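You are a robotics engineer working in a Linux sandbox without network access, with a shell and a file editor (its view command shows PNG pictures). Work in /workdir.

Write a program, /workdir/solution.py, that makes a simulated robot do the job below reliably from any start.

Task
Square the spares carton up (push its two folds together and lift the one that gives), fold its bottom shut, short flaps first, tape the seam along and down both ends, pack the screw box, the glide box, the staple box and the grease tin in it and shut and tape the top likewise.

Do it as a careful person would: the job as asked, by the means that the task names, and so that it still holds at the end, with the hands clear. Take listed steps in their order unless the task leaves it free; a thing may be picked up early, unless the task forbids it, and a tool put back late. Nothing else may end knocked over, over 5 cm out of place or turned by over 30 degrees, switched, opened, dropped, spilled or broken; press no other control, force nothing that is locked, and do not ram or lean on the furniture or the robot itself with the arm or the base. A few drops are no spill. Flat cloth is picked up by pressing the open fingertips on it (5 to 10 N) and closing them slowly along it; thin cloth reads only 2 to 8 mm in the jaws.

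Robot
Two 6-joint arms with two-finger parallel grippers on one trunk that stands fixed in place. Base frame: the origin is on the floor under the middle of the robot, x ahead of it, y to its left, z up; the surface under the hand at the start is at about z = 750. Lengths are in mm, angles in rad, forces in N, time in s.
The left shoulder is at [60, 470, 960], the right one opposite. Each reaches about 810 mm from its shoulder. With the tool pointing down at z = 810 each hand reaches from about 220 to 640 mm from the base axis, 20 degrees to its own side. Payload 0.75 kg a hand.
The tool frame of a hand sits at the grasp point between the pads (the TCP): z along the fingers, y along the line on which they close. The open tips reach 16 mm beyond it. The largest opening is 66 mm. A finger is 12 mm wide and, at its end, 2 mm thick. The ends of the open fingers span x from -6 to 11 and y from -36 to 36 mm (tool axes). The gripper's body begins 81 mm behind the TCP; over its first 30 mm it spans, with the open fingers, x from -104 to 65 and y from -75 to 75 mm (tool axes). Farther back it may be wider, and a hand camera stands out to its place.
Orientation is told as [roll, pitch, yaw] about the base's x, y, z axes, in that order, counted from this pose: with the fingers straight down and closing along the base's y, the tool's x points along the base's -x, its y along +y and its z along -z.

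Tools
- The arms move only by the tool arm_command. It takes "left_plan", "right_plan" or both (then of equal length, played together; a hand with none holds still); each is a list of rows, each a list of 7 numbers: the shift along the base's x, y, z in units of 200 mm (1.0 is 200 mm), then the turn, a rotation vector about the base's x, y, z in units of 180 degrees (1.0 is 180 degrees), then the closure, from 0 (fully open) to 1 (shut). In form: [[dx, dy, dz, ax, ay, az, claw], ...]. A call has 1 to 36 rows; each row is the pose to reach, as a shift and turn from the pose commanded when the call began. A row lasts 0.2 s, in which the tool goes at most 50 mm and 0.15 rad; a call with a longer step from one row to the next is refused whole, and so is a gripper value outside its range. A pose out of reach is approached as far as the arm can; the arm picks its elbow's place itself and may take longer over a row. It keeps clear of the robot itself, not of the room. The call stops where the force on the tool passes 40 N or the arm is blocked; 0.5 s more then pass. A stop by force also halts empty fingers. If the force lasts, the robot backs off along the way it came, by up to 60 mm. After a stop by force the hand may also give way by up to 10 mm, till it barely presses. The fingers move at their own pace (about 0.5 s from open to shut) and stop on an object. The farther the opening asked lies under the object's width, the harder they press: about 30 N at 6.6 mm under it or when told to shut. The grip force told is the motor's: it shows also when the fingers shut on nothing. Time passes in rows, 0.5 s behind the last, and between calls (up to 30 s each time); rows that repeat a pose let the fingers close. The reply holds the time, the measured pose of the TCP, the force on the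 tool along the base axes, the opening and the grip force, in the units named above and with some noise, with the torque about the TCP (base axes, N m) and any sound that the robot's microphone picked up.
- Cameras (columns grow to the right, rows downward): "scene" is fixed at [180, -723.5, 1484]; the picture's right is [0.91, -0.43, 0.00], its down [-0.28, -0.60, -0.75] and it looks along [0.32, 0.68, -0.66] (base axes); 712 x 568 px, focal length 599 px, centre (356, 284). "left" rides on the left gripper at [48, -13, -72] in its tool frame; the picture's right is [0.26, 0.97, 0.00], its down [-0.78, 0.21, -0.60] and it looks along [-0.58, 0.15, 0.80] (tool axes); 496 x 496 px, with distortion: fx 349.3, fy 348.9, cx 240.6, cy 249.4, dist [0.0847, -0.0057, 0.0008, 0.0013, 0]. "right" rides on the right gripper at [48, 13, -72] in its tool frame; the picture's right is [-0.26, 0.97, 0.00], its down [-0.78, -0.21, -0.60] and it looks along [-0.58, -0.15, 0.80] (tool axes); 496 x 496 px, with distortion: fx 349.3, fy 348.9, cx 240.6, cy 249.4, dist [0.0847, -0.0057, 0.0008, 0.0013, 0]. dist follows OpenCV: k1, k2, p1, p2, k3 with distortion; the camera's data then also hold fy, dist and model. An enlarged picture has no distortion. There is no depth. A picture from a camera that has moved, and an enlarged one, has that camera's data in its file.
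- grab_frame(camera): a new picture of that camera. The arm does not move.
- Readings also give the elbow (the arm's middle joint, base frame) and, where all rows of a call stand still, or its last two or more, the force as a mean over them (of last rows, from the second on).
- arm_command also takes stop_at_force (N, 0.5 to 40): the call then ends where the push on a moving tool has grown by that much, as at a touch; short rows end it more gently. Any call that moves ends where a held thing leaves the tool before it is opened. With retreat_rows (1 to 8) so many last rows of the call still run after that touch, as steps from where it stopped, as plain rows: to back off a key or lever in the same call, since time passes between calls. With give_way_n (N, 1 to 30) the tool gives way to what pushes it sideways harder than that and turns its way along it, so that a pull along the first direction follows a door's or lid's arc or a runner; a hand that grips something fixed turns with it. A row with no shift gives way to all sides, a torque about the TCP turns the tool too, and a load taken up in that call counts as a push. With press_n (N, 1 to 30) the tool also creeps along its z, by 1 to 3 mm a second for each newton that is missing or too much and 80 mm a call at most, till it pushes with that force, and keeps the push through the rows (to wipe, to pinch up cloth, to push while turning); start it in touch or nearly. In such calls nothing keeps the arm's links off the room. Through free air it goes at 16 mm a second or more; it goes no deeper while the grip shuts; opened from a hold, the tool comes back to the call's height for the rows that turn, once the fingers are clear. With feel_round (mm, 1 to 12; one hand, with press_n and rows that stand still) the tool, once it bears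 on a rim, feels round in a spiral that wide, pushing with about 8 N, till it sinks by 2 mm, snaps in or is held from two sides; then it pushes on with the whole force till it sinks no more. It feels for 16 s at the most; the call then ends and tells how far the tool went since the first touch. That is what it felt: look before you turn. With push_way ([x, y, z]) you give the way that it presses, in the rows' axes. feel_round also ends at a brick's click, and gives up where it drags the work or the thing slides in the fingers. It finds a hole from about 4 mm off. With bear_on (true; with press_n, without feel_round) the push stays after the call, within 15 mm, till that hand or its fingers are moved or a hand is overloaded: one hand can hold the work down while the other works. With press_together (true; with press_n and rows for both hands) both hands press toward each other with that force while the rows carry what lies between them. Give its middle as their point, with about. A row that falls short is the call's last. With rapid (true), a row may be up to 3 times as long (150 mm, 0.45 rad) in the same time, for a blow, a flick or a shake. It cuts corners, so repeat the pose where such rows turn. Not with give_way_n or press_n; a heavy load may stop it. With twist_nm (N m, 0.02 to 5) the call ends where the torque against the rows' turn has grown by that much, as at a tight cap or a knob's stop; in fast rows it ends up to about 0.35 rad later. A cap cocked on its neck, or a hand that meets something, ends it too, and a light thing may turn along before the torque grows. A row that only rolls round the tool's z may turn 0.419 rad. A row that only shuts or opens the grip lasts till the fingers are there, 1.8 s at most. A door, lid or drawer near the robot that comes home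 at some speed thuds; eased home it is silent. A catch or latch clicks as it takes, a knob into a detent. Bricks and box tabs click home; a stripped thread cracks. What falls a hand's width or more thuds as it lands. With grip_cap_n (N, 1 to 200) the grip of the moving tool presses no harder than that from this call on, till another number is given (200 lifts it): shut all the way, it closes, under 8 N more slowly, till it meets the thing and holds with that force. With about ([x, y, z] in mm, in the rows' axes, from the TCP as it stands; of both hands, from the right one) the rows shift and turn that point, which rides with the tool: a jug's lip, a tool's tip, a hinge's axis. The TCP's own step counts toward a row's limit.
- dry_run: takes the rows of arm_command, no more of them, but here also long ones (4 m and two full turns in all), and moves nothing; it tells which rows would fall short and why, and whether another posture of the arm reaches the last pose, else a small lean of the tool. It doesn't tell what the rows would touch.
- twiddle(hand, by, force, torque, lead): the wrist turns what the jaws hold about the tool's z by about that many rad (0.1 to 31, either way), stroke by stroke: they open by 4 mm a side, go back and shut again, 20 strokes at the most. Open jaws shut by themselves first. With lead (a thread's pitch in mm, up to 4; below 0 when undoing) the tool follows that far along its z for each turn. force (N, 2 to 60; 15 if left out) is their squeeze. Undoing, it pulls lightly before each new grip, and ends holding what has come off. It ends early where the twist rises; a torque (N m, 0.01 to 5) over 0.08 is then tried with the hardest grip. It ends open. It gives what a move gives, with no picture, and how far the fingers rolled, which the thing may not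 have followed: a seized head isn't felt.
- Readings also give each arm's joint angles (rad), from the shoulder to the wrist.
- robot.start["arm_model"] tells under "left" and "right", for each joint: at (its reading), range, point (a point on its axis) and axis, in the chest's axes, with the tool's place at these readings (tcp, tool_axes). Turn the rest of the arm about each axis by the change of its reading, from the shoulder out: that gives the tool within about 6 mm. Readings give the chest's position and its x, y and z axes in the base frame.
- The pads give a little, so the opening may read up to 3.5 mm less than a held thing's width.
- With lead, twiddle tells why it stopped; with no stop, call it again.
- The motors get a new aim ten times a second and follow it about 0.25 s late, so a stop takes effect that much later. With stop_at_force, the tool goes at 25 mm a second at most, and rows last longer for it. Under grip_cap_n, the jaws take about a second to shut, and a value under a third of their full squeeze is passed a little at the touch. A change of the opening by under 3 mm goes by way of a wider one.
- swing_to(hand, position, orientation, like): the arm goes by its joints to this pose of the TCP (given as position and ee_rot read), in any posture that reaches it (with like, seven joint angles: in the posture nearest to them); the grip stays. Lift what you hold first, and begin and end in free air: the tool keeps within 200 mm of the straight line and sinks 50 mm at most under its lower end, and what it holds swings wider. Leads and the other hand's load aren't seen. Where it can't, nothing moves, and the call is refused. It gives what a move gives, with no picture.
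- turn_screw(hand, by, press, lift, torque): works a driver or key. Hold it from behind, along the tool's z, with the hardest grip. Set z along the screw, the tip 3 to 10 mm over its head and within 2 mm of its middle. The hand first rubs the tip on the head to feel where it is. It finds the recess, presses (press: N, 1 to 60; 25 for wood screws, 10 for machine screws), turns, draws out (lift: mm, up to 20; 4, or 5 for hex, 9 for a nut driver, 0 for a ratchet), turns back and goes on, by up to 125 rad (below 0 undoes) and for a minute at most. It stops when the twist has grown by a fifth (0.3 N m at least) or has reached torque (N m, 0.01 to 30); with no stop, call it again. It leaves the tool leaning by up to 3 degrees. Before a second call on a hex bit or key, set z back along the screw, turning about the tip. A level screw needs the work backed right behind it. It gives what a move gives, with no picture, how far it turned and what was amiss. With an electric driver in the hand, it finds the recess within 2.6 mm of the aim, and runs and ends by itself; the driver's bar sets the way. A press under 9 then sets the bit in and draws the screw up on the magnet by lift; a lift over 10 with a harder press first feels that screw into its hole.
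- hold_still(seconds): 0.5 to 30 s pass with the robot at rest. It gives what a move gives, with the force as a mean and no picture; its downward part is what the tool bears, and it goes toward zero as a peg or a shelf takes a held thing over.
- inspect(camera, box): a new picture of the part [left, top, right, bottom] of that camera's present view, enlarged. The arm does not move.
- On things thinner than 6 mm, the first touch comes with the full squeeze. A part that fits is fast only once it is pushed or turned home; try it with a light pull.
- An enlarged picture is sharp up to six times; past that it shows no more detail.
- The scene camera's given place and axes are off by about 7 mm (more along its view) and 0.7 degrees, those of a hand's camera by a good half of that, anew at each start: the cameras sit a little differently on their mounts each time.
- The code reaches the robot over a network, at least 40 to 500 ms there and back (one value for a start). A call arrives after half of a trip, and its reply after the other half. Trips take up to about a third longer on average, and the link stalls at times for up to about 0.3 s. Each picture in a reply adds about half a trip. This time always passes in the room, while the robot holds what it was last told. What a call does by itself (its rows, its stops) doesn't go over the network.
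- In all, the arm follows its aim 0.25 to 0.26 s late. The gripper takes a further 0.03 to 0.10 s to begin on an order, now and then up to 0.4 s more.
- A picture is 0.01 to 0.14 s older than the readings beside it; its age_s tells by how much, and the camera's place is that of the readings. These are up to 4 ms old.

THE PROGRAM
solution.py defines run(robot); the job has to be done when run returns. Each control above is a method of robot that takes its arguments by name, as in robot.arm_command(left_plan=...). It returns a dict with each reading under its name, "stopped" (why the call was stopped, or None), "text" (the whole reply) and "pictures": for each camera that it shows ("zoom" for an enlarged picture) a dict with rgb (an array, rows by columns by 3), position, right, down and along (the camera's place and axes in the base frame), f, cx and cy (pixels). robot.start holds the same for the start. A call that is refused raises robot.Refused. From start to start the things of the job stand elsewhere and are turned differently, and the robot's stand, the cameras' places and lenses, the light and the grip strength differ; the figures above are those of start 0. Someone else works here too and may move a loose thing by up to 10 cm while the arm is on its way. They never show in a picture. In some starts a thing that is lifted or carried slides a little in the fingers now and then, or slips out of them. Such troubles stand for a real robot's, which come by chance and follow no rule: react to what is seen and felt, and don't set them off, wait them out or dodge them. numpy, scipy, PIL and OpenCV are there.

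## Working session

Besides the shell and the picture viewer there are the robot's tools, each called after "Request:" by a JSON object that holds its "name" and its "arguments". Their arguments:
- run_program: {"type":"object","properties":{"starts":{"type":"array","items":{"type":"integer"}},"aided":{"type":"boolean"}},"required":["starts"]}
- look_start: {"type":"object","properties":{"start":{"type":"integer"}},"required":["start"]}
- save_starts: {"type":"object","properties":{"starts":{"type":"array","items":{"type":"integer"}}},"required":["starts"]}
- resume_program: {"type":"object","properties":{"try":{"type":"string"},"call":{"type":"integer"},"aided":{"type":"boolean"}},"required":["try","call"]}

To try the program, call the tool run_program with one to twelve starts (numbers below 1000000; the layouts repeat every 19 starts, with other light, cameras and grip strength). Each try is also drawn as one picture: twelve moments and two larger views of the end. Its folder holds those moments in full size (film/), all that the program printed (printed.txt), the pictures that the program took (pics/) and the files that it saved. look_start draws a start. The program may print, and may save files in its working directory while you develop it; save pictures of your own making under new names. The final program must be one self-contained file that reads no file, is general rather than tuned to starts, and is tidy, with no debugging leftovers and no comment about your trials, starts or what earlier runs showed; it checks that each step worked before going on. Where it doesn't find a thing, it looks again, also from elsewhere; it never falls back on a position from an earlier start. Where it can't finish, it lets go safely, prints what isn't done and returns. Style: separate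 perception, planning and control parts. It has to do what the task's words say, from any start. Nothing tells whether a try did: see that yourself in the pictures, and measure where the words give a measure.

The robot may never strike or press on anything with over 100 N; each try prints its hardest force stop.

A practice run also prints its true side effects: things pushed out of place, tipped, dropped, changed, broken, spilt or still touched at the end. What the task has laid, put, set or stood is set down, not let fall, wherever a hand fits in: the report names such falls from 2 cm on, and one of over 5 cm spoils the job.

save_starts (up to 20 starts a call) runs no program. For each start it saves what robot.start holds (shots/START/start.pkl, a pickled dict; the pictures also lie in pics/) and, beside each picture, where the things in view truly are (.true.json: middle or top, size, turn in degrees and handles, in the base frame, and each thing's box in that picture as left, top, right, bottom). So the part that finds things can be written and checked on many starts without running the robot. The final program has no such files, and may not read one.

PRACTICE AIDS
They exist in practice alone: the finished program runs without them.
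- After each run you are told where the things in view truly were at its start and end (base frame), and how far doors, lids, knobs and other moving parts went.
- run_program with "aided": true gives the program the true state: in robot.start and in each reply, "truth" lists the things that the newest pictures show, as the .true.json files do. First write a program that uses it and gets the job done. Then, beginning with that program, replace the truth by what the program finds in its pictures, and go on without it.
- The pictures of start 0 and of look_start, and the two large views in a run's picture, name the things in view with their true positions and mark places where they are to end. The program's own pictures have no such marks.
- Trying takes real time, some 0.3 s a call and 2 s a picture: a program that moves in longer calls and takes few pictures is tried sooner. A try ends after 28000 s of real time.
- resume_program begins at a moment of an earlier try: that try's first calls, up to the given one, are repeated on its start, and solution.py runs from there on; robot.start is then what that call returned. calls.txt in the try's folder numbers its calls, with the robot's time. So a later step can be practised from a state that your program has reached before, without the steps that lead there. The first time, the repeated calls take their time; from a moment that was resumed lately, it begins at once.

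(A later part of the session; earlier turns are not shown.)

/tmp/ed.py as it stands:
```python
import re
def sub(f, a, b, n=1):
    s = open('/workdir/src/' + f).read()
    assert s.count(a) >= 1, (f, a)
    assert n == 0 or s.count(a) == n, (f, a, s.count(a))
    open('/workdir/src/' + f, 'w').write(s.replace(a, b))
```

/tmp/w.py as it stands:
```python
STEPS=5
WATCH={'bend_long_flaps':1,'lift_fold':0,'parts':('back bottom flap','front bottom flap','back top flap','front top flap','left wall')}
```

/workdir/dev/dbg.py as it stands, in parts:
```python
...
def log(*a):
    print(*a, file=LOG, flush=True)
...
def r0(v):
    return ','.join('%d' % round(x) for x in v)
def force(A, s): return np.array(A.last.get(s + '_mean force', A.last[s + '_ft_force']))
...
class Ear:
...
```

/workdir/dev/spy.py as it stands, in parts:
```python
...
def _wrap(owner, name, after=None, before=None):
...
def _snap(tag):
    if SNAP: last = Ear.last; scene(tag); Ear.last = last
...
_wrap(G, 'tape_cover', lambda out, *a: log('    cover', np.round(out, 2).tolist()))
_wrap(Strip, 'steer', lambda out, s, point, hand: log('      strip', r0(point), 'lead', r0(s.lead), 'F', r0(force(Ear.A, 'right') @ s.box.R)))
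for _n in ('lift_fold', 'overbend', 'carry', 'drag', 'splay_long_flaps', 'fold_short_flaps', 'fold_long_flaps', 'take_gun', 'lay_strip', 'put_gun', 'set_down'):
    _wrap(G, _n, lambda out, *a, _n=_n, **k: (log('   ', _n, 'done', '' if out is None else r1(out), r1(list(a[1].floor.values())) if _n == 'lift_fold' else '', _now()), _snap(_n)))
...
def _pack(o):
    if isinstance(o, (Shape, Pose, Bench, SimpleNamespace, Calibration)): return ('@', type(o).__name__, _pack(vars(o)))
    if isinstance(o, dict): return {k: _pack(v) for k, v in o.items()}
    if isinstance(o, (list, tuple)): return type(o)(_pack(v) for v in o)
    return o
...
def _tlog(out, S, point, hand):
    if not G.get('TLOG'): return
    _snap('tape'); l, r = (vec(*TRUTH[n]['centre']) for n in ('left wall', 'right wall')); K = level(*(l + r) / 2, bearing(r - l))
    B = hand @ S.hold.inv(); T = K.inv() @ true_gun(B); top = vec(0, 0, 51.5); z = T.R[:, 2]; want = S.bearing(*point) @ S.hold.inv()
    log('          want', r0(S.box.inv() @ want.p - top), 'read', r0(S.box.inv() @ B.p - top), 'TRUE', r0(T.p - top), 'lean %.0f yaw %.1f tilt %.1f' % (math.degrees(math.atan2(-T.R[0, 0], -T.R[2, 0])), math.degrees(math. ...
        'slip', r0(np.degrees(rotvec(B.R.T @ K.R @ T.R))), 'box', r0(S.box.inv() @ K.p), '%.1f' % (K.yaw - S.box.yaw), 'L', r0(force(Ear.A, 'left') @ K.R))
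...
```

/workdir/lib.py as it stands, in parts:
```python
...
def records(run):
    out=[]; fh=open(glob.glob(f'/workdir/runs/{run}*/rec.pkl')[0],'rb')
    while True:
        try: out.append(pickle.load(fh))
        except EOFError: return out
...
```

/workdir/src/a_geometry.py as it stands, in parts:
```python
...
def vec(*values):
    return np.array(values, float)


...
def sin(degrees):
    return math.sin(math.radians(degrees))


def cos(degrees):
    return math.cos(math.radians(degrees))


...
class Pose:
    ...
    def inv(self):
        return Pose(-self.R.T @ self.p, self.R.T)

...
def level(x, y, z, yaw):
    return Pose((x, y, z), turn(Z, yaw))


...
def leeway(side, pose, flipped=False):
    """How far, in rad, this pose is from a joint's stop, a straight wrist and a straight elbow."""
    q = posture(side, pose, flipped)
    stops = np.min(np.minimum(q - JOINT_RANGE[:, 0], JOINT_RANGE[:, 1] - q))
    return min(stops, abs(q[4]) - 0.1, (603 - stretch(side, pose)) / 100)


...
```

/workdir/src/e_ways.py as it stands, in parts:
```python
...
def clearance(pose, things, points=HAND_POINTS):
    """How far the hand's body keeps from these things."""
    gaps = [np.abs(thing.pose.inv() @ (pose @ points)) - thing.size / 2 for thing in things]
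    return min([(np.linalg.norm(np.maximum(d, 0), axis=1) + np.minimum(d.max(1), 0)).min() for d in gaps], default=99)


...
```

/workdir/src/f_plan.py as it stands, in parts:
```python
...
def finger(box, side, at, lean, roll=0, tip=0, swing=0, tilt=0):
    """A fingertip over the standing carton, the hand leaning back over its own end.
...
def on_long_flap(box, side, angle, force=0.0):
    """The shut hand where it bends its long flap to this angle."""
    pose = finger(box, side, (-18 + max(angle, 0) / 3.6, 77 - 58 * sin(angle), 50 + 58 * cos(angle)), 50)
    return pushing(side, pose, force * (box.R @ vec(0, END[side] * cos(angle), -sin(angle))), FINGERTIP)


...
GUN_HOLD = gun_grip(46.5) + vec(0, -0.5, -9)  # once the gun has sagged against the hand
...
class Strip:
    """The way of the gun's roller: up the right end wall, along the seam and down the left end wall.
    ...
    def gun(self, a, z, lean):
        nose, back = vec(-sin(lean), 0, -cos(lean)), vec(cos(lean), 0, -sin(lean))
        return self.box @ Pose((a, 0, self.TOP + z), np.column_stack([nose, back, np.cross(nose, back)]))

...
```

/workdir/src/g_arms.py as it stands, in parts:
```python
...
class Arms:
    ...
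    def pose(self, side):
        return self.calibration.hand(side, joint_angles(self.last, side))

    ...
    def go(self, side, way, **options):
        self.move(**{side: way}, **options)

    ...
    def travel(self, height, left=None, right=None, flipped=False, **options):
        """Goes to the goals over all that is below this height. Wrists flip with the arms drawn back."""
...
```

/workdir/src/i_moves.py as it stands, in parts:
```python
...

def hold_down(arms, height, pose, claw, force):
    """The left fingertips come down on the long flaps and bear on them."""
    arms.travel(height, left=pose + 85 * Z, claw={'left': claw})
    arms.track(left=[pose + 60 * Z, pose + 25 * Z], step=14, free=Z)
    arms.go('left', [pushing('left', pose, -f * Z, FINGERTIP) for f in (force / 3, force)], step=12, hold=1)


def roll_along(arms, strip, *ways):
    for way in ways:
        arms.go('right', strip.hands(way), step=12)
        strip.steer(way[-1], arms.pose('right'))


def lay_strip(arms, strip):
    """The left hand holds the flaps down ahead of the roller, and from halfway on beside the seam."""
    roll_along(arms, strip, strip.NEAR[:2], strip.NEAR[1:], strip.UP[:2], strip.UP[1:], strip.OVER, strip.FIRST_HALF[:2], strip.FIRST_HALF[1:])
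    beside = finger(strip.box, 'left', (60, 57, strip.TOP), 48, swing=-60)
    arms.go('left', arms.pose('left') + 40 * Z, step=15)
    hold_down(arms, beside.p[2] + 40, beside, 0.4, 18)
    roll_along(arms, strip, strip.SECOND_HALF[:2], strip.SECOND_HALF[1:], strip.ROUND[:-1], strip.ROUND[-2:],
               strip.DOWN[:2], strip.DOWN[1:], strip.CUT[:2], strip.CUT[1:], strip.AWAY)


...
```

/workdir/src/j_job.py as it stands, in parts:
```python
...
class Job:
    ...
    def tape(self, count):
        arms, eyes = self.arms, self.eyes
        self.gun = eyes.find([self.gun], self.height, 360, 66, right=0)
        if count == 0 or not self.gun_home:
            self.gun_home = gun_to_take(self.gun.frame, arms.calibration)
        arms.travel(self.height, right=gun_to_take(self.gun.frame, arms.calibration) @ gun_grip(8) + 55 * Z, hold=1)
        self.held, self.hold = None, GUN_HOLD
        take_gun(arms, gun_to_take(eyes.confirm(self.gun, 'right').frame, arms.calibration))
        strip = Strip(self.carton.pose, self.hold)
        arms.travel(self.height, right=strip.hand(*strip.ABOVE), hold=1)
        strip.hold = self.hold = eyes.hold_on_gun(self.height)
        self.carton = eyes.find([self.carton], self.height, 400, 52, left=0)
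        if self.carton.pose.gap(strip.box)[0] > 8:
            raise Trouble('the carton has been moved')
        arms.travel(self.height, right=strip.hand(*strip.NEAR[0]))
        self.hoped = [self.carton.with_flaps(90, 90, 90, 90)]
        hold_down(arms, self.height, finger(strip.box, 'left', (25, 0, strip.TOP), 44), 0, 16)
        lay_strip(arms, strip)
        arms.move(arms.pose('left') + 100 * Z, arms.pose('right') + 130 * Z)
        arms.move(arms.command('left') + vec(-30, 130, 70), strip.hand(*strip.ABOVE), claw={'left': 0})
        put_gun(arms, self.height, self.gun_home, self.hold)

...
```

```bash
cd /workdir && cat py; cat > /tmp/e1.py <<'E'
from lib import *
import itertools
res=[]
for a,w,sw,lean in itertools.product((60,45,30),(25,35,45,57),(-45,-55,-65),(48,56)):
    cl=[];lw=[]
    for x,y,yaw in ((320,-150,-50),(395,-150,-50),(395,-200,-50),(405,-165,-56),(405,-165,-44)):
        box=level(x,y,875,yaw); S=Strip(box,GUN_HOLD)
        P=finger(box,'left',(a,w,S.TOP),lean,swing=sw)
        guns=[]
        for pt in [S.ROUND[0],S.ROUND[1],(-126,18,-30,0,0),S.ROUND[2],S.ROUND[-1],S.DOWN[-1],S.CUT[-1]]:
            g=S.gun(*pt[:3]); guns.append(SimpleNamespace(pose=g@Pose((-75,50,0)),size=vec(175,128,58)))
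        cl.append(min(clearance(P+h*Z,guns) for h in (0,40,80))); lw.append(leeway('left',P))
    res.append((a,w,sw,lean,min(cl),np.round(lw,2).tolist()))
for r in res:
    if r[4]>8 and min(r[5][:2])>0.05: print(r[:4],round(r[4]),r[5])
E
./py /tmp/e1.py
```

```text
#!/bin/bash
cd /workdir; PYTHONPATH=/workdir:$PYTHONPATH exec python3 "$@"
(60, 25, -65, 56) 16 [0.57, 0.37, 0.02, 0.0, 0.38]
(60, 35, -55, 56) 10 [0.65, 0.49, 0.29, 0.27, 0.49]
(60, 35, -65, 56) 26 [0.57, 0.37, 0.02, -0.02, 0.38]
(60, 45, -55, 48) 10 [0.65, 0.47, 0.14, 0.14, 0.47]
(60, 45, -55, 56) 20 [0.65, 0.48, 0.29, 0.25, 0.49]
(60, 45, -65, 48) 16 [0.57, 0.26, -0.09, -0.12, 0.29]
(60, 45, -65, 56) 36 [0.57, 0.36, 0.02, -0.04, 0.39]
(60, 57, -45, 56) 16 [0.54, 0.57, 0.43, 0.42, 0.56]
(60, 57, -55, 48) 22 [0.65, 0.47, 0.14, 0.11, 0.48]
(60, 57, -55, 56) 32 [0.65, 0.48, 0.28, 0.23, 0.49]
(60, 57, -65, 48) 28 [0.57, 0.25, -0.1, -0.14, 0.29]
(60, 57, -65, 56) 48 [0.57, 0.35, 0.01, -0.07, 0.39]
(45, 25, -65, 56) 16 [0.52, 0.24, -0.12, -0.14, 0.26]
(45, 35, -55, 56) 10 [0.61, 0.43, 0.14, 0.13, 0.43]
(45, 35, -65, 56) 26 [0.52, 0.23, -0.13, -0.16, 0.26]
(45, 45, -55, 48) 10 [0.6, 0.36, -0.0, -0.01, 0.36]
(45, 45, -55, 56) 20 [0.61, 0.42, 0.14, 0.11, 0.43]
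(45, 45, -65, 48) 16 [0.51, 0.12, -0.24, -0.26, 0.14]
(45, 45, -65, 56) 36 [0.52, 0.22, -0.13, -0.18, 0.26]
(45, 57, -45, 56) 16 [0.55, 0.52, 0.37, 0.35, 0.52]
(45, 57, -55, 48) 22 [0.6, 0.35, -0.01, -0.03, 0.37]
(45, 57, -55, 56) 32 [0.61, 0.42, 0.13, 0.08, 0.44]
(45, 57, -65, 48) 28 [0.51, 0.11, -0.25, -0.29, 0.14]
(45, 57, -65, 56) 48 [0.51, 0.21, -0.14, -0.21, 0.27]
(30, 25, -65, 56) 16 [0.46, 0.09, -0.27, -0.29, 0.11]
(30, 35, -55, 56) 10 [0.56, 0.36, -0.01, -0.02, 0.36]
(30, 35, -65, 56) 26 [0.46, 0.08, -0.27, -0.31, 0.11]
(30, 45, -55, 48) 10 [0.55, 0.21, -0.15, -0.15, 0.22]
(30, 45, -55, 56) 20 [0.56, 0.35, -0.01, -0.04, 0.37]
(30, 45, -65, 56) 36 [0.46, 0.07, -0.28, -0.33, 0.12]
(30, 57, -45, 56) 16 [0.57, 0.46, 0.23, 0.21, 0.47]
(30, 57, -55, 48) 22 [0.55, 0.21, -0.15, -0.17, 0.23]
(30, 57, -55, 56) 32 [0.56, 0.34, -0.01, -0.06, 0.37]
(30, 57, -65, 56) 48 [0.46, 0.06, -0.29, -0.35, 0.12]
```

```bash
cd /workdir && cat > /tmp/e.py <<'E'
from ed import sub
sub('f_plan.py',"(-18 + max(angle, 0) / 3.6, 77 - 58 * sin(angle), 50 + 58 * cos(angle)), 50)","(-3, 77 - 55 * sin(angle), 50 + 55 * cos(angle)), 50)")
sub('i_moves.py','''    """The left hand holds the flaps down ahead of the roller, and from halfway on beside the seam."""''','''    """The left hand holds the carton down while the roller pushes on an end wall: first ahead of the gun, and then beside it."""''')
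sub('i_moves.py','''    beside = finger(strip.box, 'left', (60, 57, strip.TOP), 48, swing=-60)
    arms.go('left', arms.pose('left') + 40 * Z, step=15)
    hold_down(arms, beside.p[2] + 40, beside, 0.4, 18)
    roll_along(arms, strip, strip.SECOND_HALF[:2], strip.SECOND_HALF[1:], strip.ROUND[:-1], strip.ROUND[-2:],
               strip.DOWN[:2], strip.DOWN[1:], strip.CUT[:2], strip.CUT[1:], strip.AWAY)
''','''    beside = finger(strip.box, 'left', (62, 35, strip.TOP), 56, swing=-63)
    arms.go('left', arms.pose('left') + 40 * Z, step=15)
    arms.travel(beside.p[2] + 20, left=beside + strip.box.R @ vec(0, 50, 60), claw={'left': 0.4})
    roll_along(arms, strip, strip.SECOND_HALF[:2], strip.SECOND_HALF[1:])
    hold_down(arms, beside, 14)
    roll_along(arms, strip, strip.ROUND[:-1], strip.ROUND[-2:], strip.DOWN[:2], strip.DOWN[1:], strip.CUT[:2], strip.CUT[1:], strip.AWAY)
''')
sub('i_moves.py','''def hold_down(arms, height, pose, claw, force):
    """The left fingertips come down on the long flaps and bear on them."""
    arms.travel(height, left=pose + 85 * Z, claw={'left': claw})
''','''def hold_down(arms, pose, force):
    """From above, the left fingertips come down on the long flaps and bear on them."""
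''')
sub('i_moves.py','''def lay_strip(arms, strip):''','''def lay_strip(arms, height, strip):''')
sub('i_moves.py','''    roll_along(arms, strip, strip.NEAR[:2],''','''    ahead = finger(strip.box, 'left', (25, 0, strip.TOP), 44)
    arms.travel(height, left=ahead + 85 * Z, claw={'left': 0})
    hold_down(arms, ahead, 16)
    roll_along(arms, strip, strip.NEAR[:2],''')
sub('j_job.py','''        hold_down(arms, self.height, finger(strip.box, 'left', (25, 0, strip.TOP), 44), 0, 16)
        lay_strip(arms, strip)''','''        lay_strip(arms, self.height, strip)''')
s=open('dev/spy.py').read()
s=s.replace("""    _snap('tape'); l, r =""","""    if TLOG > 1: Ear.E.grab_frame(camera='left'); Ear.E.grab_frame(camera='right')
    _snap('tape'); l, r =""")
s=s.replace("""_wrap(Strip, 'steer', lambda out, s, point, hand: log('      strip', r0(point), 'lead', r0(s.lead), 'F', r0(force(Ear.A, 'right') @ s.box.R)))\n""","")
s=s.replace("""    log('          want', r0(S.box.inv() @ want.p - top), 'read'""","""    pickle.dump((Ear.calls, point, _pack(S.box), _pack(S.hold), _pack(K), _pack(T), _pack(hand)), open('tlog.pkl', 'ab'))
    log('     want', r0(S.box.inv() @ want.p - top), 'read'""")
s=s.replace("""'lean %.0f yaw %.1f tilt %.1f' % (math.degrees(math.atan2(-T.R[0, 0], -T.R[2, 0])), math.degrees(math.asin(z[0])), math.degrees(math.asin(z[2]))),""","""'lean %.0f y%.0f t%.0f' % (math.degrees(math.atan2(-T.R[0, 0], -T.R[2, 0])), math.degrees(math.asin(z[0])), math.degrees(math.asin(z[2]))),""")
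open('dev/spy.py','w').write(s)
E
./py /tmp/e.py; printf 'STEPS=6\nTLOG=2\n' > /tmp/w.py; ./b.sh dev/spy.py /tmp/w.py && echo built
```

```text
built
```

Request:
{"name": "run_program", "arguments": {"starts": [13,0,9,18], "aided": true}}

```text
start 13: the program ran to its end; ended at 647 s after 332 calls; force stops 7, the hardest at 40 N; side effects: none; picture: runs/078_start13/film.png
truly, at the start (base frame, mm): spares carton middle [434.0, -67.0, 752.0], turned -83.0 degrees; screw box middle [504.0, 346.0, 771.0], turned 114.0 degrees; spares carton inside top [392.0, -72.0, 828.0], turned -83.0 degrees; glide box middle [372.0, 388.0, 781.0], turned 114.0 degrees; staple box middle [465.0, 429.0, 768.0], turned 114.0 degrees; grease tin middle [409.0, 304.0, 774.0], turned 114.0 degrees; spares carton left bottom flap middle [348.0, -43.0, 758.0], turned to 0.0 degrees (shut 90.0, open 0.0); spares carton front bottom flap middle [348.0, -78.0, 752.0], turned to 0.0 degrees (shut 90.0, open 0.0); spares carton left wall middle [429.0, -32.0, 758.0], turned to 2.0 degrees (shut 90.0, open 0.0); spares carton left top flap middle [511.0, -22.0, 758.0], turned to 0.0 degrees (shut 90.0, open 0.0); spares carton front top flap middle [520.0, -56.0, 752.0], turned to 0.0 degrees (shut 90.0, open 0.0); spares carton back bottom flap middle [367.0, -227.0, 761.0], turned to 0.0 degrees (shut 90.0, open 0.0); spares carton back wall middle [453.0, -216.0, 761.0], turned to 178.0 degrees (shut 90.0, open 0.0); spares carton back top flap middle [538.0, -205.0, 761.0], turned to 0.0 degrees (shut 90.0, open 0.0); picking tray middle [438.0, 367.0, 757.0], turned 114.0 degrees; screw middle [636.0, 74.0, 821.0], turned -90.0 degrees
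truly, at the end (base frame, mm): spares carton middle [344.0, -164.0, 874.0], turned -44.0 degrees; screw box middle [504.0, 346.0, 771.0], turned 114.0 degrees; spares carton inside top [398.0, -108.0, 916.0], turned -44.0 degrees; glide box middle [372.0, 388.0, 781.0], turned 114.0 degrees; staple box middle [465.0, 429.0, 768.0], turned 114.0 degrees; grease tin middle [409.0, 304.0, 774.0], turned 114.0 degrees; spares carton front bottom flap middle [371.0, -136.0, 922.0], turned to 90.2 degrees (shut 90.0, open 0.0); spares carton back bottom flap middle [429.0, -85.0, 922.0], turned to 90.3 degrees (shut 90.0, open 0.0); spares carton right wall middle [481.0, -188.0, 874.0], turned to 87.4 degrees (shut 90.0, open 0.0); spares carton left bottom flap middle [346.0, -61.0, 918.0], turned to 90.2 degrees (shut 90.0, open 0.0); spares carton back wall middle [455.0, -58.0, 874.0], turned to 92.6 degrees (shut 90.0, open 0.0)
truly, parts that move: spares carton left bottom flap turns from 90 (shut) to 0 (open) degrees: 0 at the start, 0 to 158.8 on the way, 90.2 at the end; spares carton front bottom flap turns from 90 (shut) to 0 (open) degrees: 0 at the start, 0 to 90.3 on the way, 90.2 at the end; spares carton left wall turns from 90 (shut) to 0 (open) degrees: 2 at the start, 2 to 135 on the way, 87.4 at the end; spares carton left top flap turns from 90 (shut) to 0 (open) degrees: 0 at the start, 0 to 0 on the way, 0 at the end; spares carton front top flap turns from 90 (shut) to 0 (open) degrees: 0 at the start, -7.9 to 3.5 on the way, 0.2 at the end; spares carton back bottom flap turns from 90 (shut) to 0 (open) degrees: 0 at the start, 0 to 90.3 on the way, 90.3 at the end; spares carton back wall turns from 90 (shut) to 0 (open) degrees: 178 at the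 start, 45 to 178 on the way, 92.6 at the end; spares carton back top flap turns from 90 (shut) to 0 (open) degrees: 0 at the start, -0.1 to 12.1 on the way, 1.2 at the end
Trouble on try 1 to tape the bottom: stopped in row 6 (right hand): the force on the tool passed its limit at 40 N (the readings are from after the stop); the commanded pose is now the measured one
Trouble in letting go: stopped in row 3 (right hand): the force on the tool passed its limit at 40 N (the readings are from after the stop); the commanded pose is now the measured one
Trouble in letting go: stopped in row 3 (right hand): the force on the tool passed its limit at 40 N (the readings are from after the stop); the commanded pose is now the measured one
Trouble in letting go: stopped in row 2 (right hand): the force on the tool passed its limit at 40 N (the readings are from after the stop); the commanded pose is now the measured one
Trouble on try 2 to tape the bottom: stopped in row 3 (right hand): the force on the tool passed its limit at 40 N (the readings are from after the stop); the commanded pose is now the measured one
Trouble in letting go: stopped in row 2 (right hand): the force on the tool passed its limit at 40 N (the readings are from after the stop); the commanded pose is now the measured one
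Trouble in letting go: stopped in row 3 (right hand): the force on the tool passed its limit at 40 N (the readings are from after the stop); the commanded pose is now the measured one
The carton is packed, shut and taped.

start 0: the program ran to its end; ended at 432 s after 250 calls; force stops 0; side effects: none; picture: runs/078_start0/film.png
truly, at the start (base frame, mm): spares carton middle [442.0, -150.0, 752.0], turned -101.0 degrees; screw box middle [449.0, 157.0, 771.0], turned 64.0 degrees; spares carton inside top [401.0, -142.0, 828.0], turned -101.0 degrees; glide box middle [397.0, 285.0, 781.0], turned 64.0 degrees; staple box middle [488.0, 240.0, 768.0], turned 64.0 degrees; grease tin middle [356.0, 203.0, 774.0], turned 64.0 degrees; spares carton left bottom flap middle [368.0, -100.0, 758.0], turned to 0.0 degrees (shut 90.0, open 0.0); spares carton front bottom flap middle [357.0, -133.0, 752.0], turned to 0.0 degrees (shut 90.0, open 0.0); spares carton left wall middle [449.0, -115.0, 758.0], turned to 2.0 degrees (shut 90.0, open 0.0); spares carton back bottom flap middle [329.0, -280.0, 761.0], turned to 0.0 degrees (shut 90.0, open 0.0); spares carton left top flap middle [530.0, -131.0, 758.0], turned to 0.0 degrees (shut 90.0, open 0.0); spares carton back wall middle [413.0, -297.0, 761.0], turned to 178.0 degrees (shut 90.0, open 0.0); spares carton front top flap middle [527.0, -166.0, 752.0], turned to 0.0 degrees (shut 90.0, open 0.0); spares carton right bottom flap middle [326.0, -316.0, 754.0], turned to -0.0 degrees (shut 90.0, open 0.0); picking tray middle [423.0, 221.0, 757.0], turned 64.0 degrees; spares carton right wall middle [407.0, -332.0, 754.0], turned to 2.0 degrees (shut 90.0, open 0.0)
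truly, at the end (base frame, mm): spares carton middle [340.0, -219.0, 874.0], turned -37.0 degrees; screw box middle [449.0, 157.0, 771.0], turned 64.0 degrees; spares carton inside top [387.0, -158.0, 916.0], turned -37.0 degrees; glide box middle [397.0, 285.0, 781.0], turned 64.0 degrees; staple box middle [488.0, 240.0, 768.0], turned 64.0 degrees; grease tin middle [356.0, 203.0, 774.0], turned 64.0 degrees; spares carton right bottom flap middle [447.0, -203.0, 918.0], turned to 90.0 degrees (shut 90.0, open 0.0); spares carton front bottom flap middle [364.0, -189.0, 922.0], turned to 90.2 degrees (shut 90.0, open 0.0); spares carton back bottom flap middle [413.0, -129.0, 922.0], turned to 90.3 degrees (shut 90.0, open 0.0); spares carton left bottom flap middle [329.0, -115.0, 918.0], turned to 90.0 degrees (shut 90.0, open 0.0); spares carton right wall middle [477.0, -227.0, 874.0], turned to 88.8 degrees (shut 90.0, open 0.0); spares carton back wall middle [436.0, -99.0, 874.0], turned to 91.2 degrees (shut 90.0, open 0.0); spares carton left wall middle [300.0, -91.0, 874.0], turned to 88.8 degrees (shut 90.0, open 0.0)
truly, parts that move: spares carton left bottom flap turns from 90 (shut) to 0 (open) degrees: 0 at the start, 0 to 157.7 on the way, 90 at the end; spares carton front bottom flap turns from 90 (shut) to 0 (open) degrees: 0 at the start, -0.2 to 90.3 on the way, 90.2 at the end; spares carton left wall turns from 90 (shut) to 0 (open) degrees: 2 at the start, 2 to 135 on the way, 88.8 at the end; spares carton back bottom flap turns from 90 (shut) to 0 (open) degrees: 0 at the start, -0.7 to 90.3 on the way, 90.3 at the end; spares carton left top flap turns from 90 (shut) to 0 (open) degrees: 0 at the start, 0 to 0 on the way, 0 at the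 end; spares carton back wall turns from 90 (shut) to 0 (open) degrees: 178 at the start, 45 to 178 on the way, 91.2 at the end; spares carton front top flap turns from 90 (shut) to 0 (open) degrees: 0 at the start, -0.6 to 6.2 on the way, 0.6 at the end; spares carton right bottom flap turns from 90 (shut) to 0 (open) degrees: -0 at the start, -0 to 158.1 on the way, 90 at the end
The carton is packed, shut and taped.

start 9: the program ran to its end; ended at 460 s after 271 calls; force stops 0; side effects: none; picture: runs/078_start9/film.png
truly, at the start (base frame, mm): spares carton middle [329.0, 0.0, 752.0], turned -90.0 degrees; screw box middle [355.0, 338.0, 771.0], turned 88.0 degrees; spares carton inside top [287.0, 0.0, 828.0], turned -90.0 degrees; glide box middle [253.0, 434.0, 781.0], turned 88.0 degrees; staple box middle [355.0, 430.0, 768.0], turned 88.0 degrees; grease tin middle [251.0, 342.0, 774.0], turned 88.0 degrees; spares carton left wall middle [329.0, 35.0, 758.0], turned to 2.0 degrees (shut 90.0, open 0.0); spares carton left top flap middle [412.0, 35.0, 758.0], turned to 0.0 degrees (shut 90.0, open 0.0); spares carton front top flap middle [416.0, 0.0, 752.0], turned to 0.0 degrees (shut 90.0, open 0.0); spares carton left bottom flap middle [247.0, 35.0, 758.0], turned to 0.0 degrees (shut 90.0, open 0.0); spares carton front bottom flap middle [243.0, 0.0, 752.0], turned to 0.0 degrees (shut 90.0, open 0.0); spares carton back wall middle [330.0, -150.0, 761.0], turned to 178.0 degrees (shut 90.0, open 0.0); spares carton back top flap middle [416.0, -150.0, 761.0], turned to 0.0 degrees (shut 90.0, open 0.0); spares carton back bottom flap middle [243.0, -150.0, 761.0], turned to 0.0 degrees (shut 90.0, open 0.0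); carton leaflet middle [670.0, -110.0, 963.0], turned -90.0 degrees; picking tray middle [304.0, 386.0, 757.0], turned 88.0 degrees
truly, at the end (base frame, mm): spares carton middle [258.0, -198.0, 874.0], turned -50.0 degrees; screw box middle [355.0, 338.0, 771.0], turned 88.0 degrees; spares carton inside top [317.0, -149.0, 916.0], turned -50.0 degrees; glide box middle [253.0, 434.0, 781.0], turned 88.0 degrees; staple box middle [355.0, 430.0, 768.0], turned 88.0 degrees; grease tin middle [251.0, 342.0, 774.0], turned 88.0 degrees; spares carton back bottom flap middle [347.0, -124.0, 922.0], turned to 90.4 degrees (shut 90.0, open 0.0); spares carton front bottom flap middle [287.0, -173.0, 922.0], turned to 90.3 degrees (shut 90.0, open 0.0); spares carton right wall middle [389.0, -234.0, 874.0], turned to 89.5 degrees (shut 90.0, open 0.0); spares carton left bottom flap middle [270.0, -93.0, 917.0], turned to 91.6 degrees (shut 90.0, open 0.0); spares carton back wall middle [376.0, -100.0, 874.0], turned to 90.5 degrees (shut 90.0, open 0.0); carton leaflet middle [670.0, -110.0, 963.0], turned -90.0 degrees
truly, parts that move: spares carton left wall turns from 90 (shut) to 0 (open) degrees: 2 at the start, 2 to 135 on the way, 89.5 at the end; spares carton left top flap turns from 90 (shut) to 0 (open) degrees: 0 at the start, 0 to 0 on the way, 0 at the end; spares carton front top flap turns from 90 (shut) to 0 (open) degrees: 0 at the start, -0.8 to 1.6 on the way, -0.2 at the end; spares carton left bottom flap turns from 90 (shut) to 0 (open) degrees: 0 at the start, 0 to 156.3 on the way, 91.6 at the end; spares carton front bottom flap turns from 90 (shut) to 0 (open) degrees: 0 at the start, 0 to 90.5 on the way, 90.3 at the end; spares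 carton back wall turns from 90 (shut) to 0 (open) degrees: 178 at the start, 45 to 178 on the way, 90.5 at the end; spares carton back top flap turns from 90 (shut) to 0 (open) degrees: 0 at the start, -0.1 to 2.3 on the way, 1.2 at the end; spares carton back bottom flap turns from 90 (shut) to 0 (open) degrees: 0 at the start, 0 to 90.5 on the way, 90.4 at the end
The carton is packed, shut and taped.

start 18: the program ran to its end; ended at 431 s after 191 calls; force stops 3, the hardest at 42 N; side effects: none; picture: runs/078_start18/film.png
truly, at the start (base frame, mm): spares carton middle [404.0, -136.0, 752.0], turned -107.0 degrees; screw box middle [449.0, 282.0, 771.0], turned 109.0 degrees; spares carton inside top [363.0, -124.0, 828.0], turned -107.0 degrees; glide box middle [321.0, 334.0, 781.0], turned 109.0 degrees; staple box middle [417.0, 368.0, 768.0], turned 109.0 degrees; grease tin middle [351.0, 247.0, 774.0], turned 109.0 degrees; spares carton left bottom flap middle [336.0, -78.0, 758.0], turned to 0.0 degrees (shut 90.0, open 0.0); spares carton front bottom flap middle [321.0, -110.0, 752.0], turned to 0.0 degrees (shut 90.0, open 0.0); spares carton left wall middle [414.0, -103.0, 758.0], turned to 2.0 degrees (shut 90.0, open 0.0); picking tray middle [385.0, 308.0, 757.0], turned 109.0 degrees; spares carton left top flap middle [493.0, -128.0, 758.0], turned to 0.0 degrees (shut 90.0, open 0.0); spares carton front top flap middle [486.0, -162.0, 752.0], turned to 0.0 degrees (shut 90.0, open 0.0); spares carton back bottom flap middle [276.0, -253.0, 761.0], turned to 0.0 degrees (shut 90.0, open 0.0); spares carton back wall middle [359.0, -279.0, 761.0], turned to 178.0 degrees (shut 90.0, open 0.0); screw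 middle [586.0, 24.0, 821.0], turned -90.0 degrees; spares carton right bottom flap middle [269.0, -288.0, 754.0], turned to -0.0 degrees (shut 90.0, open 0.0)
truly, at the end (base frame, mm): spares carton middle [382.0, -151.0, 874.0], turned -9.0 degrees; spares carton inside top [393.0, -75.0, 916.0], turned -9.0 degrees; glide box middle [321.0, 334.0, 781.0], turned 109.0 degrees; staple box middle [417.0, 368.0, 768.0], turned 109.0 degrees; grease tin middle [351.0, 247.0, 774.0], turned 109.0 degrees; spares carton front bottom flap middle [386.0, -122.0, 946.0], turned to 51.6 degrees (shut 90.0, open 0.0); spares carton right bottom flap middle [469.0, -86.0, 917.0], turned to 91.5 degrees (shut 90.0, open 0.0); spares carton back bottom flap middle [411.0, -3.0, 960.0], turned to 3.3 degrees (shut 90.0, open 0.0); spares carton left bottom flap middle [323.0, -66.0, 916.0], turned to 92.8 degrees (shut 90.0, open 0.0); spares carton right wall middle [507.0, -93.0, 874.0], turned to 87.4 degrees (shut 90.0, open 0.0)
truly, parts that move: spares carton left bottom flap turns from 90 (shut) to 0 (open) degrees: 0 at the start, 0 to 159 on the way, 92.8 at the end; spares carton front bottom flap turns from 90 (shut) to 0 (open) degrees: 0 at the start, 0 to 90.8 on the way, 51.6 at the end; spares carton left wall turns from 90 (shut) to 0 (open) degrees: 2 at the start, 2 to 135 on the way, 87.4 at the end; spares carton left top flap turns from 90 (shut) to 0 (open) degrees: 0 at the start, 0 to 0.3 on the way, 0.3 at the end; spares carton front top flap turns from 90 (shut) to 0 (open) degrees: 0 at the start, -2 to 12 on the way, 6.3 at the end; spares carton back bottom flap turns from 90 (shut) to 0 (open) degrees: 0 at the start, 0 to 39.9 on the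 way, 3.3 at the end; spares carton back wall turns from 90 (shut) to 0 (open) degrees: 178 at the start, 45 to 178 on the way, 92.6 at the end; spares carton right bottom flap turns from 90 (shut) to 0 (open) degrees: -0 at the start, -0 to 161.4 on the way, 91.5 at the end
Trouble on try 1 to fold the bottom shut: stopped in row 1 (right hand): the force on the tool passed its limit at 40 N (the readings are from after the stop); the commanded pose is now the measured one
Trouble on try 2 to fold the bottom shut: stopped in row 3 (right hand): the force on the tool passed its limit at 41 N (the readings are from after the stop); the commanded pose is now the measured one
Trouble on try 3 to fold the bottom shut: stopped in row 3 (right hand): the force on the tool passed its limit at 42 N (the readings are from after the stop); the commanded pose is now the measured one
Not done: fold the bottom shut, tape the bottom
```

```bash
cd /workdir; for s in 13 0 9 18; do echo "=== $s"; sed -n '/== fold the bottom/,$p' runs/078_start$s/log.txt | grep -v 'rip' | cut -c1-175 | head -52; done
```

```text
=== 13
== fold the bottom shut 0 t=241 c=98
      ! stopped 258.3 stopped in row 1 (left hand): the held thing left the tool; the commanded pose is now the measured one
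    fold_short_flaps done   t=263 c=109
    see carton [388,-158,747,-49,87,90,90,0,0] m=0.87 d=0.5 So | true 392,-160,874 yaw -49 lbf100 lw87 rbf101 t=273 c=117
    short left 100
    short right 102
    fold_long_flaps done   t=299 c=136
    see carton [418,-123,747,-40,87,88,88,28,46] m=0.69 d=0.5 So | true 422,-124,874 yaw -39 lbf89 fbf22 lw87 bbf28 rbf90 t=303 c=140
    see carton [418,-124,747,-39,88,88,88,28,40] m=0.70 d=0.4 So | true 422,-124,874 yaw -39 lbf89 fbf22 lw87 bbf28 rbf90 t=309 c=143
== fold the bottom shut 1 t=309 c=143
    fold_long_flaps done   t=334 c=158
    see carton [421,-120,746,-36,87,88,88,47,45] m=0.91 d=0.4 So | true 425,-120,874 yaw -36 lbf89 fbf48 lw88 bbf50 rbf90 t=339 c=162
== tape the bottom 0 t=339 c=162
    see tape gun [494,-470,750,0] m=0.86 d=0.9 | true 496,-470,779 yaw 0.0 t=345 c=164
    conf tape gun [495,-470,748,0] m=0.75 d=0.3 | true 496,-470,779 yaw 0.0 t=355 c=167
    take_gun done   t=369 c=172
    hold [-201.2, 33.4, -8.9] [-2.0, -2.2, -0.6] t=387 c=179
    see carton [420,-119,747,-36,87,88,88,47,45] m=0.89 d=0.6 So | true 425,-120,874 yaw -36 lbf89 fbf48 lw88 bbf50 rbf90 t=390 c=181
      ! stopped 403.9 stopped in row 6 (right hand): the force on the tool passed its limit at 40 N (the readings are from after the stop); th
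     t=404 | l p=394,-101,945 e=0,0,0 a=0.0 F=-2,4,4 o=65.4 | r p=640,-272,1015 e=0,0,0 a=0.0 F=-15,-1,-8 o=21.9
      ! stopped 405.8 stopped in row 3 (right hand): the force on the tool passed its limit at 40 N (the readings are from after the stop); th
      ! stopped 407.3 stopped in row 3 (right hand): the force on the tool passed its limit at 40 N (the readings are from after the stop); th
      ! stopped 408.7 stopped in row 2 (right hand): the force on the tool passed its limit at 40 N (the readings are from after the stop); th
      ! stopped 412.2 stopped in row 3 (right hand): the force on the tool passed its limit at 40 N (the readings are from after the stop); th
      ! stopped 414.6 stopped in row 2 (right hand): the force on the tool passed its limit at 40 N (the readings are from after the stop); th
      ! stopped 417.1 stopped in row 3 (right hand): the force on the tool passed its limit at 40 N (the readings are from after the stop); th
    put_gun done   t=445 c=210
    see carton [396,-109,747,-44,86,88,88,52,48] m=0.92 d=0.4 So | true 399,-112,874 yaw -44 lbf90 fbf51 lw87 bbf52 rbf90 t=466 c=219
== tape the bottom 2 t=466 c=219
    see tape gun [487,-462,749,5] m=0.84 d=0.8 | true 488,-462,779 yaw 5.0 t=472 c=221
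    conf tape gun [488,-462,748,5] m=0.74 d=0.3 | true 488,-462,779 yaw 5.0 t=482 c=224
    take_gun done   t=495 c=229
    hold [-196.3, 32.9, -9.4] [-0.6, -2.0, 0.7] t=512 c=236
    see carton [395,-109,749,-44,87,88,88,51,48] m=0.91 d=0.5 So | true 399,-112,874 yaw -44 lbf90 fbf51 lw87 bbf52 rbf90 t=515 c=238
     want 144,1,-25 read 145,-7,-38 TRUE 146,-6,-39 lean 25 y-0 t-0 slip -1,0,0 box 4,1,2 -0.2 L 11,-5,20
     want 129,1,-38 read 129,-1,-41 TRUE 129,-2,-42 lean 25 y-0 t-0 slip -1,0,0 box 4,1,2 -0.2 L 10,-4,20
     want 102,6,-28 read 102,9,-26 TRUE 126,-6,-45 lean 22 y5 t-1 slip -7,-3,9 box 3,2,2 -0.2 L 7,-3,19
     want 104,5,18 read 93,13,28 TRUE 93,7,15 lean 27 y3 t-2 slip -6,-2,5 box 3,2,2 -0.2 L 7,-3,18
     want 85,1,19 read 77,-4,15 TRUE 83,-12,10 lean -3 y3 t1 slip -3,-1,2 box 3,2,2 -0.2 L 7,-3,19
     want 75,1,12 read 78,-5,13 TRUE 82,-11,10 lean -8 y2 t1 slip -2,-1,1 box 3,2,2 -0.2 L 7,-3,18
     want 21,1,12 read 21,2,14 TRUE 24,-6,10 lean -8 y2 t1 slip -2,-1,1 box 3,2,2 -0.2 L 5,-2,19
     want -91,1,12 read -94,5,14 TRUE -91,-2,11 lean -8 y0 t1 slip -1,-2,1 box 3,2,2 -0.2 L 2,-1,4
     want -104,1,12 read -105,1,13 TRUE -102,-6,10 lean -8 y2 t1 slip -2,-1,1 box 3,2,2 -0.2 L 0,-1,2
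     want -128,6,-4 read -129,3,-15 TRUE -128,-8,-19 lean -55 y3 t5 slip -2,-3,-1 box 3,2,2 -0.2 L -4,0,19
     want -107,17,4 read -104,15,1 TRUE -127,-14,-26 lean -50 y-2 t2 slip 9,-9,-10 box 3,2,2 -0.2 L -3,0,19
     want -107,17,-14 read -103,17,-12 TRUE -126,-13,-41 lean -51 y-3 t2 slip 10,-9,-10 box 3,2,2 -0.2 L -2,-1,19
     want -107,17,-42 read -103,17,-42 TRUE -126,-15,-71 lean -51 y-3 t2 slip 10,-9,-10 box 3,2,2 -0.2 L -2,0,19
      ~ 588.8 heard: snap
     want -103,17,-47 read -99,18,-41 TRUE -127,-13,-65 lean -40 y-2 t2 slip 11,-10,-11 box 3,2,2 -0.2 L 0,0,20
     want -101,16,-41 read -100,19,-35 TRUE -130,-14,-54 lean -30 y-1 t2 slip 10,-10,-11 box 3,2,2 -0.2 L 2,-1,21
     want -150,3,-48 read -150,4,-53 TRUE -170,-14,-64 lean -25 y-4 t2 slip 5,-6,-6 box 3,2,2 -0.2 L 2,0,20
    put_gun done   t=625 c=324
=== 0
== fold the bottom shut 0 t=226 c=99
    fold_short_flaps done   t=245 c=110
    see carton [387,-152,747,-51,87,90,90,-1,0] m=0.87 d=0.5 So | true 386,-154,874 yaw -51 lbf98 lw87 rbf100 t=249 c=114
    short left 98
    short right 100
    fold_long_flaps done   t=271 c=133
    see carton [389,-157,747,-37,89,88,88,48,46] m=0.93 d=0.4 So | true 388,-159,874 yaw -38 lbf88 fbf47 lw89 bbf49 rbf88 t=275 c=137
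== tape the bottom 0 t=275 c=137
    see tape gun [498,-570,749,0] m=0.86 d=0.8 | true 496,-570,779 yaw 0.0 t=281 c=139
    conf tape gun [499,-570,748,0] m=0.70 d=0.3 | true 496,-570,779 yaw 0.0 t=290 c=142
    take_gun done   t=302 c=147
    hold [-201.9, 33.9, -11.0] [-1.1, 0.1, -1.2] t=319 c=154
    see carton [389,-157,747,-37,89,88,88,48,46] m=0.92 d=0.6 So | true 388,-159,874 yaw -38 lbf88 fbf47 lw89 bbf49 rbf88 t=322 c=156
     want 143,2,-25 read 145,-7,-38 TRUE 142,-7,-34 lean 27 y2 t-2 slip -4,1,-2 box 0,0,2 -0.8 L 10,-5,19
     want 128,2,-38 read 130,-1,-41 TRUE 126,1,-37 lean 27 y1 t-2 slip -3,1,-2 box 0,0,2 -0.8 L 9,-4,19
     want 101,6,-27 read 107,7,-27 TRUE 127,1,-42 lean 24 y2 t-2 slip -5,0,7 box 0,0,2 -0.8 L 8,-5,20
     want 103,5,19 read 76,18,33 TRUE 89,11,23 lean 30 y4 t-3 slip -6,0,4 box 1,0,2 -0.6 L 7,-5,19
     want 84,1,19 read 77,-5,11 TRUE 79,-8,11 lean -2 y4 t-1 slip -4,1,1 box 1,0,2 -0.6 L 8,-4,20
     want 74,1,12 read 75,-8,11 TRUE 76,-9,10 lean -7 y2 t0 slip -2,0,0 box 1,0,2 -0.6 L 2,0,17
     want 20,1,12 read 22,-2,11 TRUE 20,-9,10 lean -7 y6 t1 slip -6,0,-1 box 1,0,2 -0.6 L 1,-1,19
     want -92,1,12 read -93,1,11 TRUE -91,-5,10 lean -7 y5 t1 slip -5,0,0 box 0,0,2 -0.6 L 13,-2,-1
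     want -104,1,12 read -107,0,13 TRUE -106,-5,12 lean -7 y4 t1 slip -4,0,0 box 0,-2,2 -0.8 L 13,-1,-1
     want -127,6,-4 read -126,9,-10 TRUE -130,-4,-13 lean -54 y5 t6 slip -3,-3,-1 box 0,-2,2 -0.8 L -3,0,19
     want -106,18,5 read -106,17,2 TRUE -127,-6,-20 lean -51 y3 t4 slip 4,-6,-9 box 0,-2,2 -0.8 L -2,0,18
     want -106,18,-13 read -104,17,-13 TRUE -126,-11,-37 lean -52 y2 t4 slip 6,-7,-9 box 0,-2,2 -0.8 L -2,0,19
     want -106,18,-41 read -103,18,-38 TRUE -127,-14,-64 lean -51 y0 t4 slip 7,-8,-10 box 0,-2,2 -0.8 L -2,0,18
      ~ 381.5 heard: snap
     want -102,18,-46 read -98,21,-43 TRUE -128,-12,-64 lean -39 y-1 t3 slip 8,-9,-10 box 0,-2,2 -0.6 L -2,0,19
     want -100,17,-41 read -100,19,-39 TRUE -132,-13,-55 lean -29 y1 t3 slip 7,-9,-11 box 1,-2,2 -0.8 L -2,1,19
     want -150,3,-48 read -148,4,-49 TRUE -175,-17,-58 lean -23 y-5 t3 slip 5,-7,-8 box 0,-3,2 -0.6 L -1,0,20
    put_gun done   t=413 c=242
    see carton [389,-157,747,-37,89,90,90,90,90] m=0.84 d=0.4 So | true 388,-159,874 yaw -38 lbf90 fbf90 lw89 bbf90 rbf90 t=423 c=247
    cover [1.0, 1.0, 1.0]
END t=432 c=250
=== 9
== fold the bottom shut 0 t=217 c=98
      ! stopped 231.9 stopped in row 1 (right hand): the held thing left the tool; the commanded pose is now the measured one
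      ! stopped 232.8 stopped in row 1 (left hand): the held thing left the tool; the commanded pose is now the measured one
    fold_short_flaps done   t=236 c=109
    see carton [318,-160,748,-47,87,90,90,-1,1] m=0.86 d=0.4 So | true 314,-159,874 yaw -47 lw87 lbf98 rbf100 t=243 c=117
    short left 98
    short right 100
    fold_long_flaps done   t=265 c=136
    see carton [320,-162,747,-33,87,88,88,46,46] m=0.84 d=0.4 So | true 316,-160,874 yaw -33 lw87 lbf96 fbf47 bbf48 rbf96 t=269 c=140
== tape the bottom 0 t=269 c=140
    carry done   t=297 c=152
    see carton [322,-149,748,-50,90,88,88,48,45] m=0.87 d=0.4 So | true 318,-148,874 yaw -50 lw89 lbf87 fbf46 bbf48 rbf88 t=312 c=159
== tape the bottom 1 t=312 c=159
    see tape gun [400,-421,751,0] m=0.86 d=0.9 | true 396,-420,779 yaw 0.0 t=317 c=161
    conf tape gun [401,-422,750,0] m=0.70 d=0.3 | true 396,-420,779 yaw 0.0 t=326 c=164
    take_gun done   t=339 c=169
    hold [-198.9, 32.0, -11.3] [-0.2, -1.5, 2.3] t=355 c=176
    see carton [321,-148,749,-50,90,87,88,44,45] m=0.84 d=0.5 So | true 318,-148,874 yaw -50 lw89 lbf87 fbf46 bbf48 rbf88 t=357 c=178
     want 143,1,-25 read 146,-6,-33 TRUE 149,-7,-37 lean 24 y-1 t0 slip 0,0,1 box -3,-2,1 0.1 L 1,1,16
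     want 128,1,-38 read 130,0,-41 TRUE 132,-3,-46 lean 24 y1 t-1 slip -3,0,1 box -3,-2,1 0.1 L 0,0,17
     want 101,6,-27 read 101,7,-26 TRUE 124,4,-48 lean 22 y-0 t-1 slip -2,0,9 box -3,-3,1 -0.1 L 1,1,18
     want 103,5,18 read 91,14,30 TRUE 93,10,17 lean 28 y-1 t-1 slip -2,-1,4 box -3,-3,1 -0.1 L 2,-1,16
     want 85,1,19 read 77,0,20 TRUE 82,-7,11 lean -3 y-1 t-0 slip 0,-2,1 box -3,-3,1 -0.1 L 2,0,17
     want 74,1,12 read 77,6,18 TRUE 81,-6,10 lean -9 y-3 t0 slip 2,-3,1 box -3,-2,1 0.1 L 4,1,16
     want 20,1,12 read 27,0,18 TRUE 35,-13,10 lean -11 y-2 t1 slip 2,-4,2 box -3,-2,1 0.1 L 3,-1,18
     want -92,1,12 read -93,2,18 TRUE -84,-13,10 lean -10 y2 t2 slip -2,-4,2 box -3,-3,1 0.1 L 0,-1,-1
     want -104,1,12 read -107,2,18 TRUE -98,-11,10 lean -10 y-1 t1 slip 0,-4,2 box -3,-3,1 0.1 L -1,-1,1
     want -128,6,-4 read -137,-5,-23 TRUE -126,-18,-24 lean -58 y1 t4 slip 0,-4,2 box -3,-3,1 0.1 L 7,0,20
     want -106,17,4 read -115,13,-1 TRUE -126,-14,-25 lean -52 y-1 t2 slip 8,-9,-7 box -3,-3,1 0.1 L 5,0,19
     want -106,17,-14 read -115,15,-14 TRUE -126,-13,-39 lean -52 y-0 t3 slip 7,-9,-8 box -3,-3,1 0.1 L 5,-1,20
     want -106,17,-42 read -114,16,-42 TRUE -125,-13,-66 lean -53 y-0 t3 slip 7,-9,-8 box -3,-3,1 0.1 L 4,-1,20
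      ~ 416.0 heard: snap
     want -102,18,-46 read -110,19,-42 TRUE -126,-10,-65 lean -41 y-1 t2 slip 9,-9,-8 box -3,-3,1 0.1 L 4,-1,19
     want -100,17,-41 read -111,19,-36 TRUE -131,-10,-55 lean -31 y-1 t2 slip 9,-9,-8 box -3,-3,1 0.1 L 3,0,20
     want -150,3,-48 read -149,6,-48 TRUE -162,-13,-62 lean -26 y-5 t3 slip 5,-7,-5 box -3,-3,1 0.1 L 3,0,20
    put_gun done   t=445 c=264
    see carton [321,-149,749,-50,89,90,90,90,90] m=0.80 d=0.4 So | true 317,-148,874 yaw -50 lw90 lbf92 fbf90 bbf90 rbf92 t=451 c=268
    cover [1.0, 1.0, 1.0]
END t=460 c=271
=== 18
== fold the bottom shut 0 t=240 c=99
      ! stopped 257.2 stopped in row 1 (left hand): the held thing left the tool; the commanded pose is now the measured one
    fold_short_flaps done   t=262 c=110
    see carton [367,-151,747,-49,87,90,90,0,1] m=0.84 d=0.5 So | true 364,-151,874 yaw -48 lbf100 lw87 rbf101 t=271 c=118
    short left 100
    short right 102
      ! stopped 294.5 stopped in row 1 (right hand): the force on the tool passed its limit at 40 N (the readings are from after the stop); th
   TROUBLE Trouble('stopped in row 1 (right hand): the force on the tool passed its limit at 40 N (the readings are from after the stop); the commanded pose is n t=294 c=135 @
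     t=294 | l p=382,-123,950 e=0,0,0 a=0.0 F=-4,8,0 o=0.1 | r p=352,-178,958 e=0,0,0 a=0.0 F=-2,-3,4 o=0.0
    see carton [413,-46,747,-2,87,89,90,2,12] m=0.91 d=0.5 So | true 407,-46,874 yaw -1 lbf88 fbf12 lw87 bbf3 rbf89 t=317 c=146
== fold the bottom shut 1 t=317 c=146
      ! stopped 340.0 stopped in row 3 (right hand): the force on the tool passed its limit at 41 N (the readings are from after the stop); th
   TROUBLE Trouble('stopped in row 3 (right hand): the force on the tool passed its limit at 41 N (the readings are from after the stop); the commanded pose is n t=340 c=152 @
     t=340 | l p=246,-44,908 e=0,0,0 a=0.0 F=0,3,-4 o=66.0 | r p=461,-54,962 e=0,0,0 a=0.0 F=7,4,4 o=64.3
    see carton [404,-74,747,-1,87,89,90,2,22] m=0.60 d=0.6 So | true 404,-74,874 yaw -1 lbf92 fbf50 lw87 ftf7 bbf3 rbf91 t=371 c=167
    see carton [403,-75,747,-1,87,89,90,3,22] m=0.63 d=0.4 So | true 399,-74,874 yaw -1 lbf92 fbf50 lw87 ftf7 bbf3 rbf91 t=376 c=170
== fold the bottom shut 2 t=376 c=170
      ! stopped 400.9 stopped in row 3 (right hand): the force on the tool passed its limit at 42 N (the readings are from after the stop); th
   TROUBLE Trouble('stopped in row 3 (right hand): the force on the tool passed its limit at 42 N (the readings are from after the stop); the commanded pose is n t=401 c=176 @
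     t=401 | l p=237,-70,910 e=0,0,0 a=0.0 F=0,8,-3 o=66.0 | r p=482,-75,965 e=0,0,0 a=0.0 F=-12,-4,4 o=64.2
END t=431 c=191
```

```bash
cd /workdir && cat an/tapes.py; rm -f view/a.png; ./py an/tapes.py 078_start13 078_start0 078_start9; ls view; ./py - <<'E'
from lib import *
for s in (13,0,9):
    R=records('078_start%d'%s)
    print(s, max(r[2].get('right_finger_force',0) for r in R))
E
```

```text
from lib import *
import re
ims=[]
for run in sys.argv[1:]:
    P=pictures(run); L=open(glob.glob(f'/workdir/runs/{run}*/log.txt')[0]).read().split('\n')
    for i,l in enumerate(L):
        if 'cover' in l:
            m=re.search(r"\[([-\d,]+)\] m=\S+ d=\S+ (\w)(\w).*c=(\d+)",L[i-1]); st=list(map(float,m[1].split(','))); c=Carton(0,0,0,False,m[3]=='c').like(st); k=int(m[4])
            Q=[q for q in P if k-4<q.call<=k][-2:]; c=refine(c,Q); row=[]
            def ortho(p,o,u,v,nu,nv):
                g=o+np.arange(nu)[None,:,None]*u+np.arange(nv)[:,None,None]*v
                px=p.project(c.pose@g).astype(np.float32); return cv2.remap(p.rgb,px[...,0],px[...,1],cv2.INTER_CUBIC)
            row=[ortho(Q[0],vec(-113.5,-80,-55),Y,Z,160,110).transpose(1,0,2)[::-1],ortho(Q[0],vec(-125,80,51.5),X,-Y,250,160),ortho(Q[1],vec(113.5,80,55),-Z,-Y,110,160)]
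            im=np.hstack(row); im[80,::6]=0; ims.append(im); print(run,k,l.strip()[:60])
grid(ims,3 if len(ims)>4 else 2,160 if len(ims)>4 else 240)
078_start13 329 cover [1.0, 1.0, 1.0]
078_start0 247 cover [1.0, 1.0, 1.0]
078_start9 268 cover [1.0, 1.0, 1.0]
a.png
s0.png
s12.png
s16.png
s4.png
s8.png
13 23.6
0 30.4
9 33.4
```

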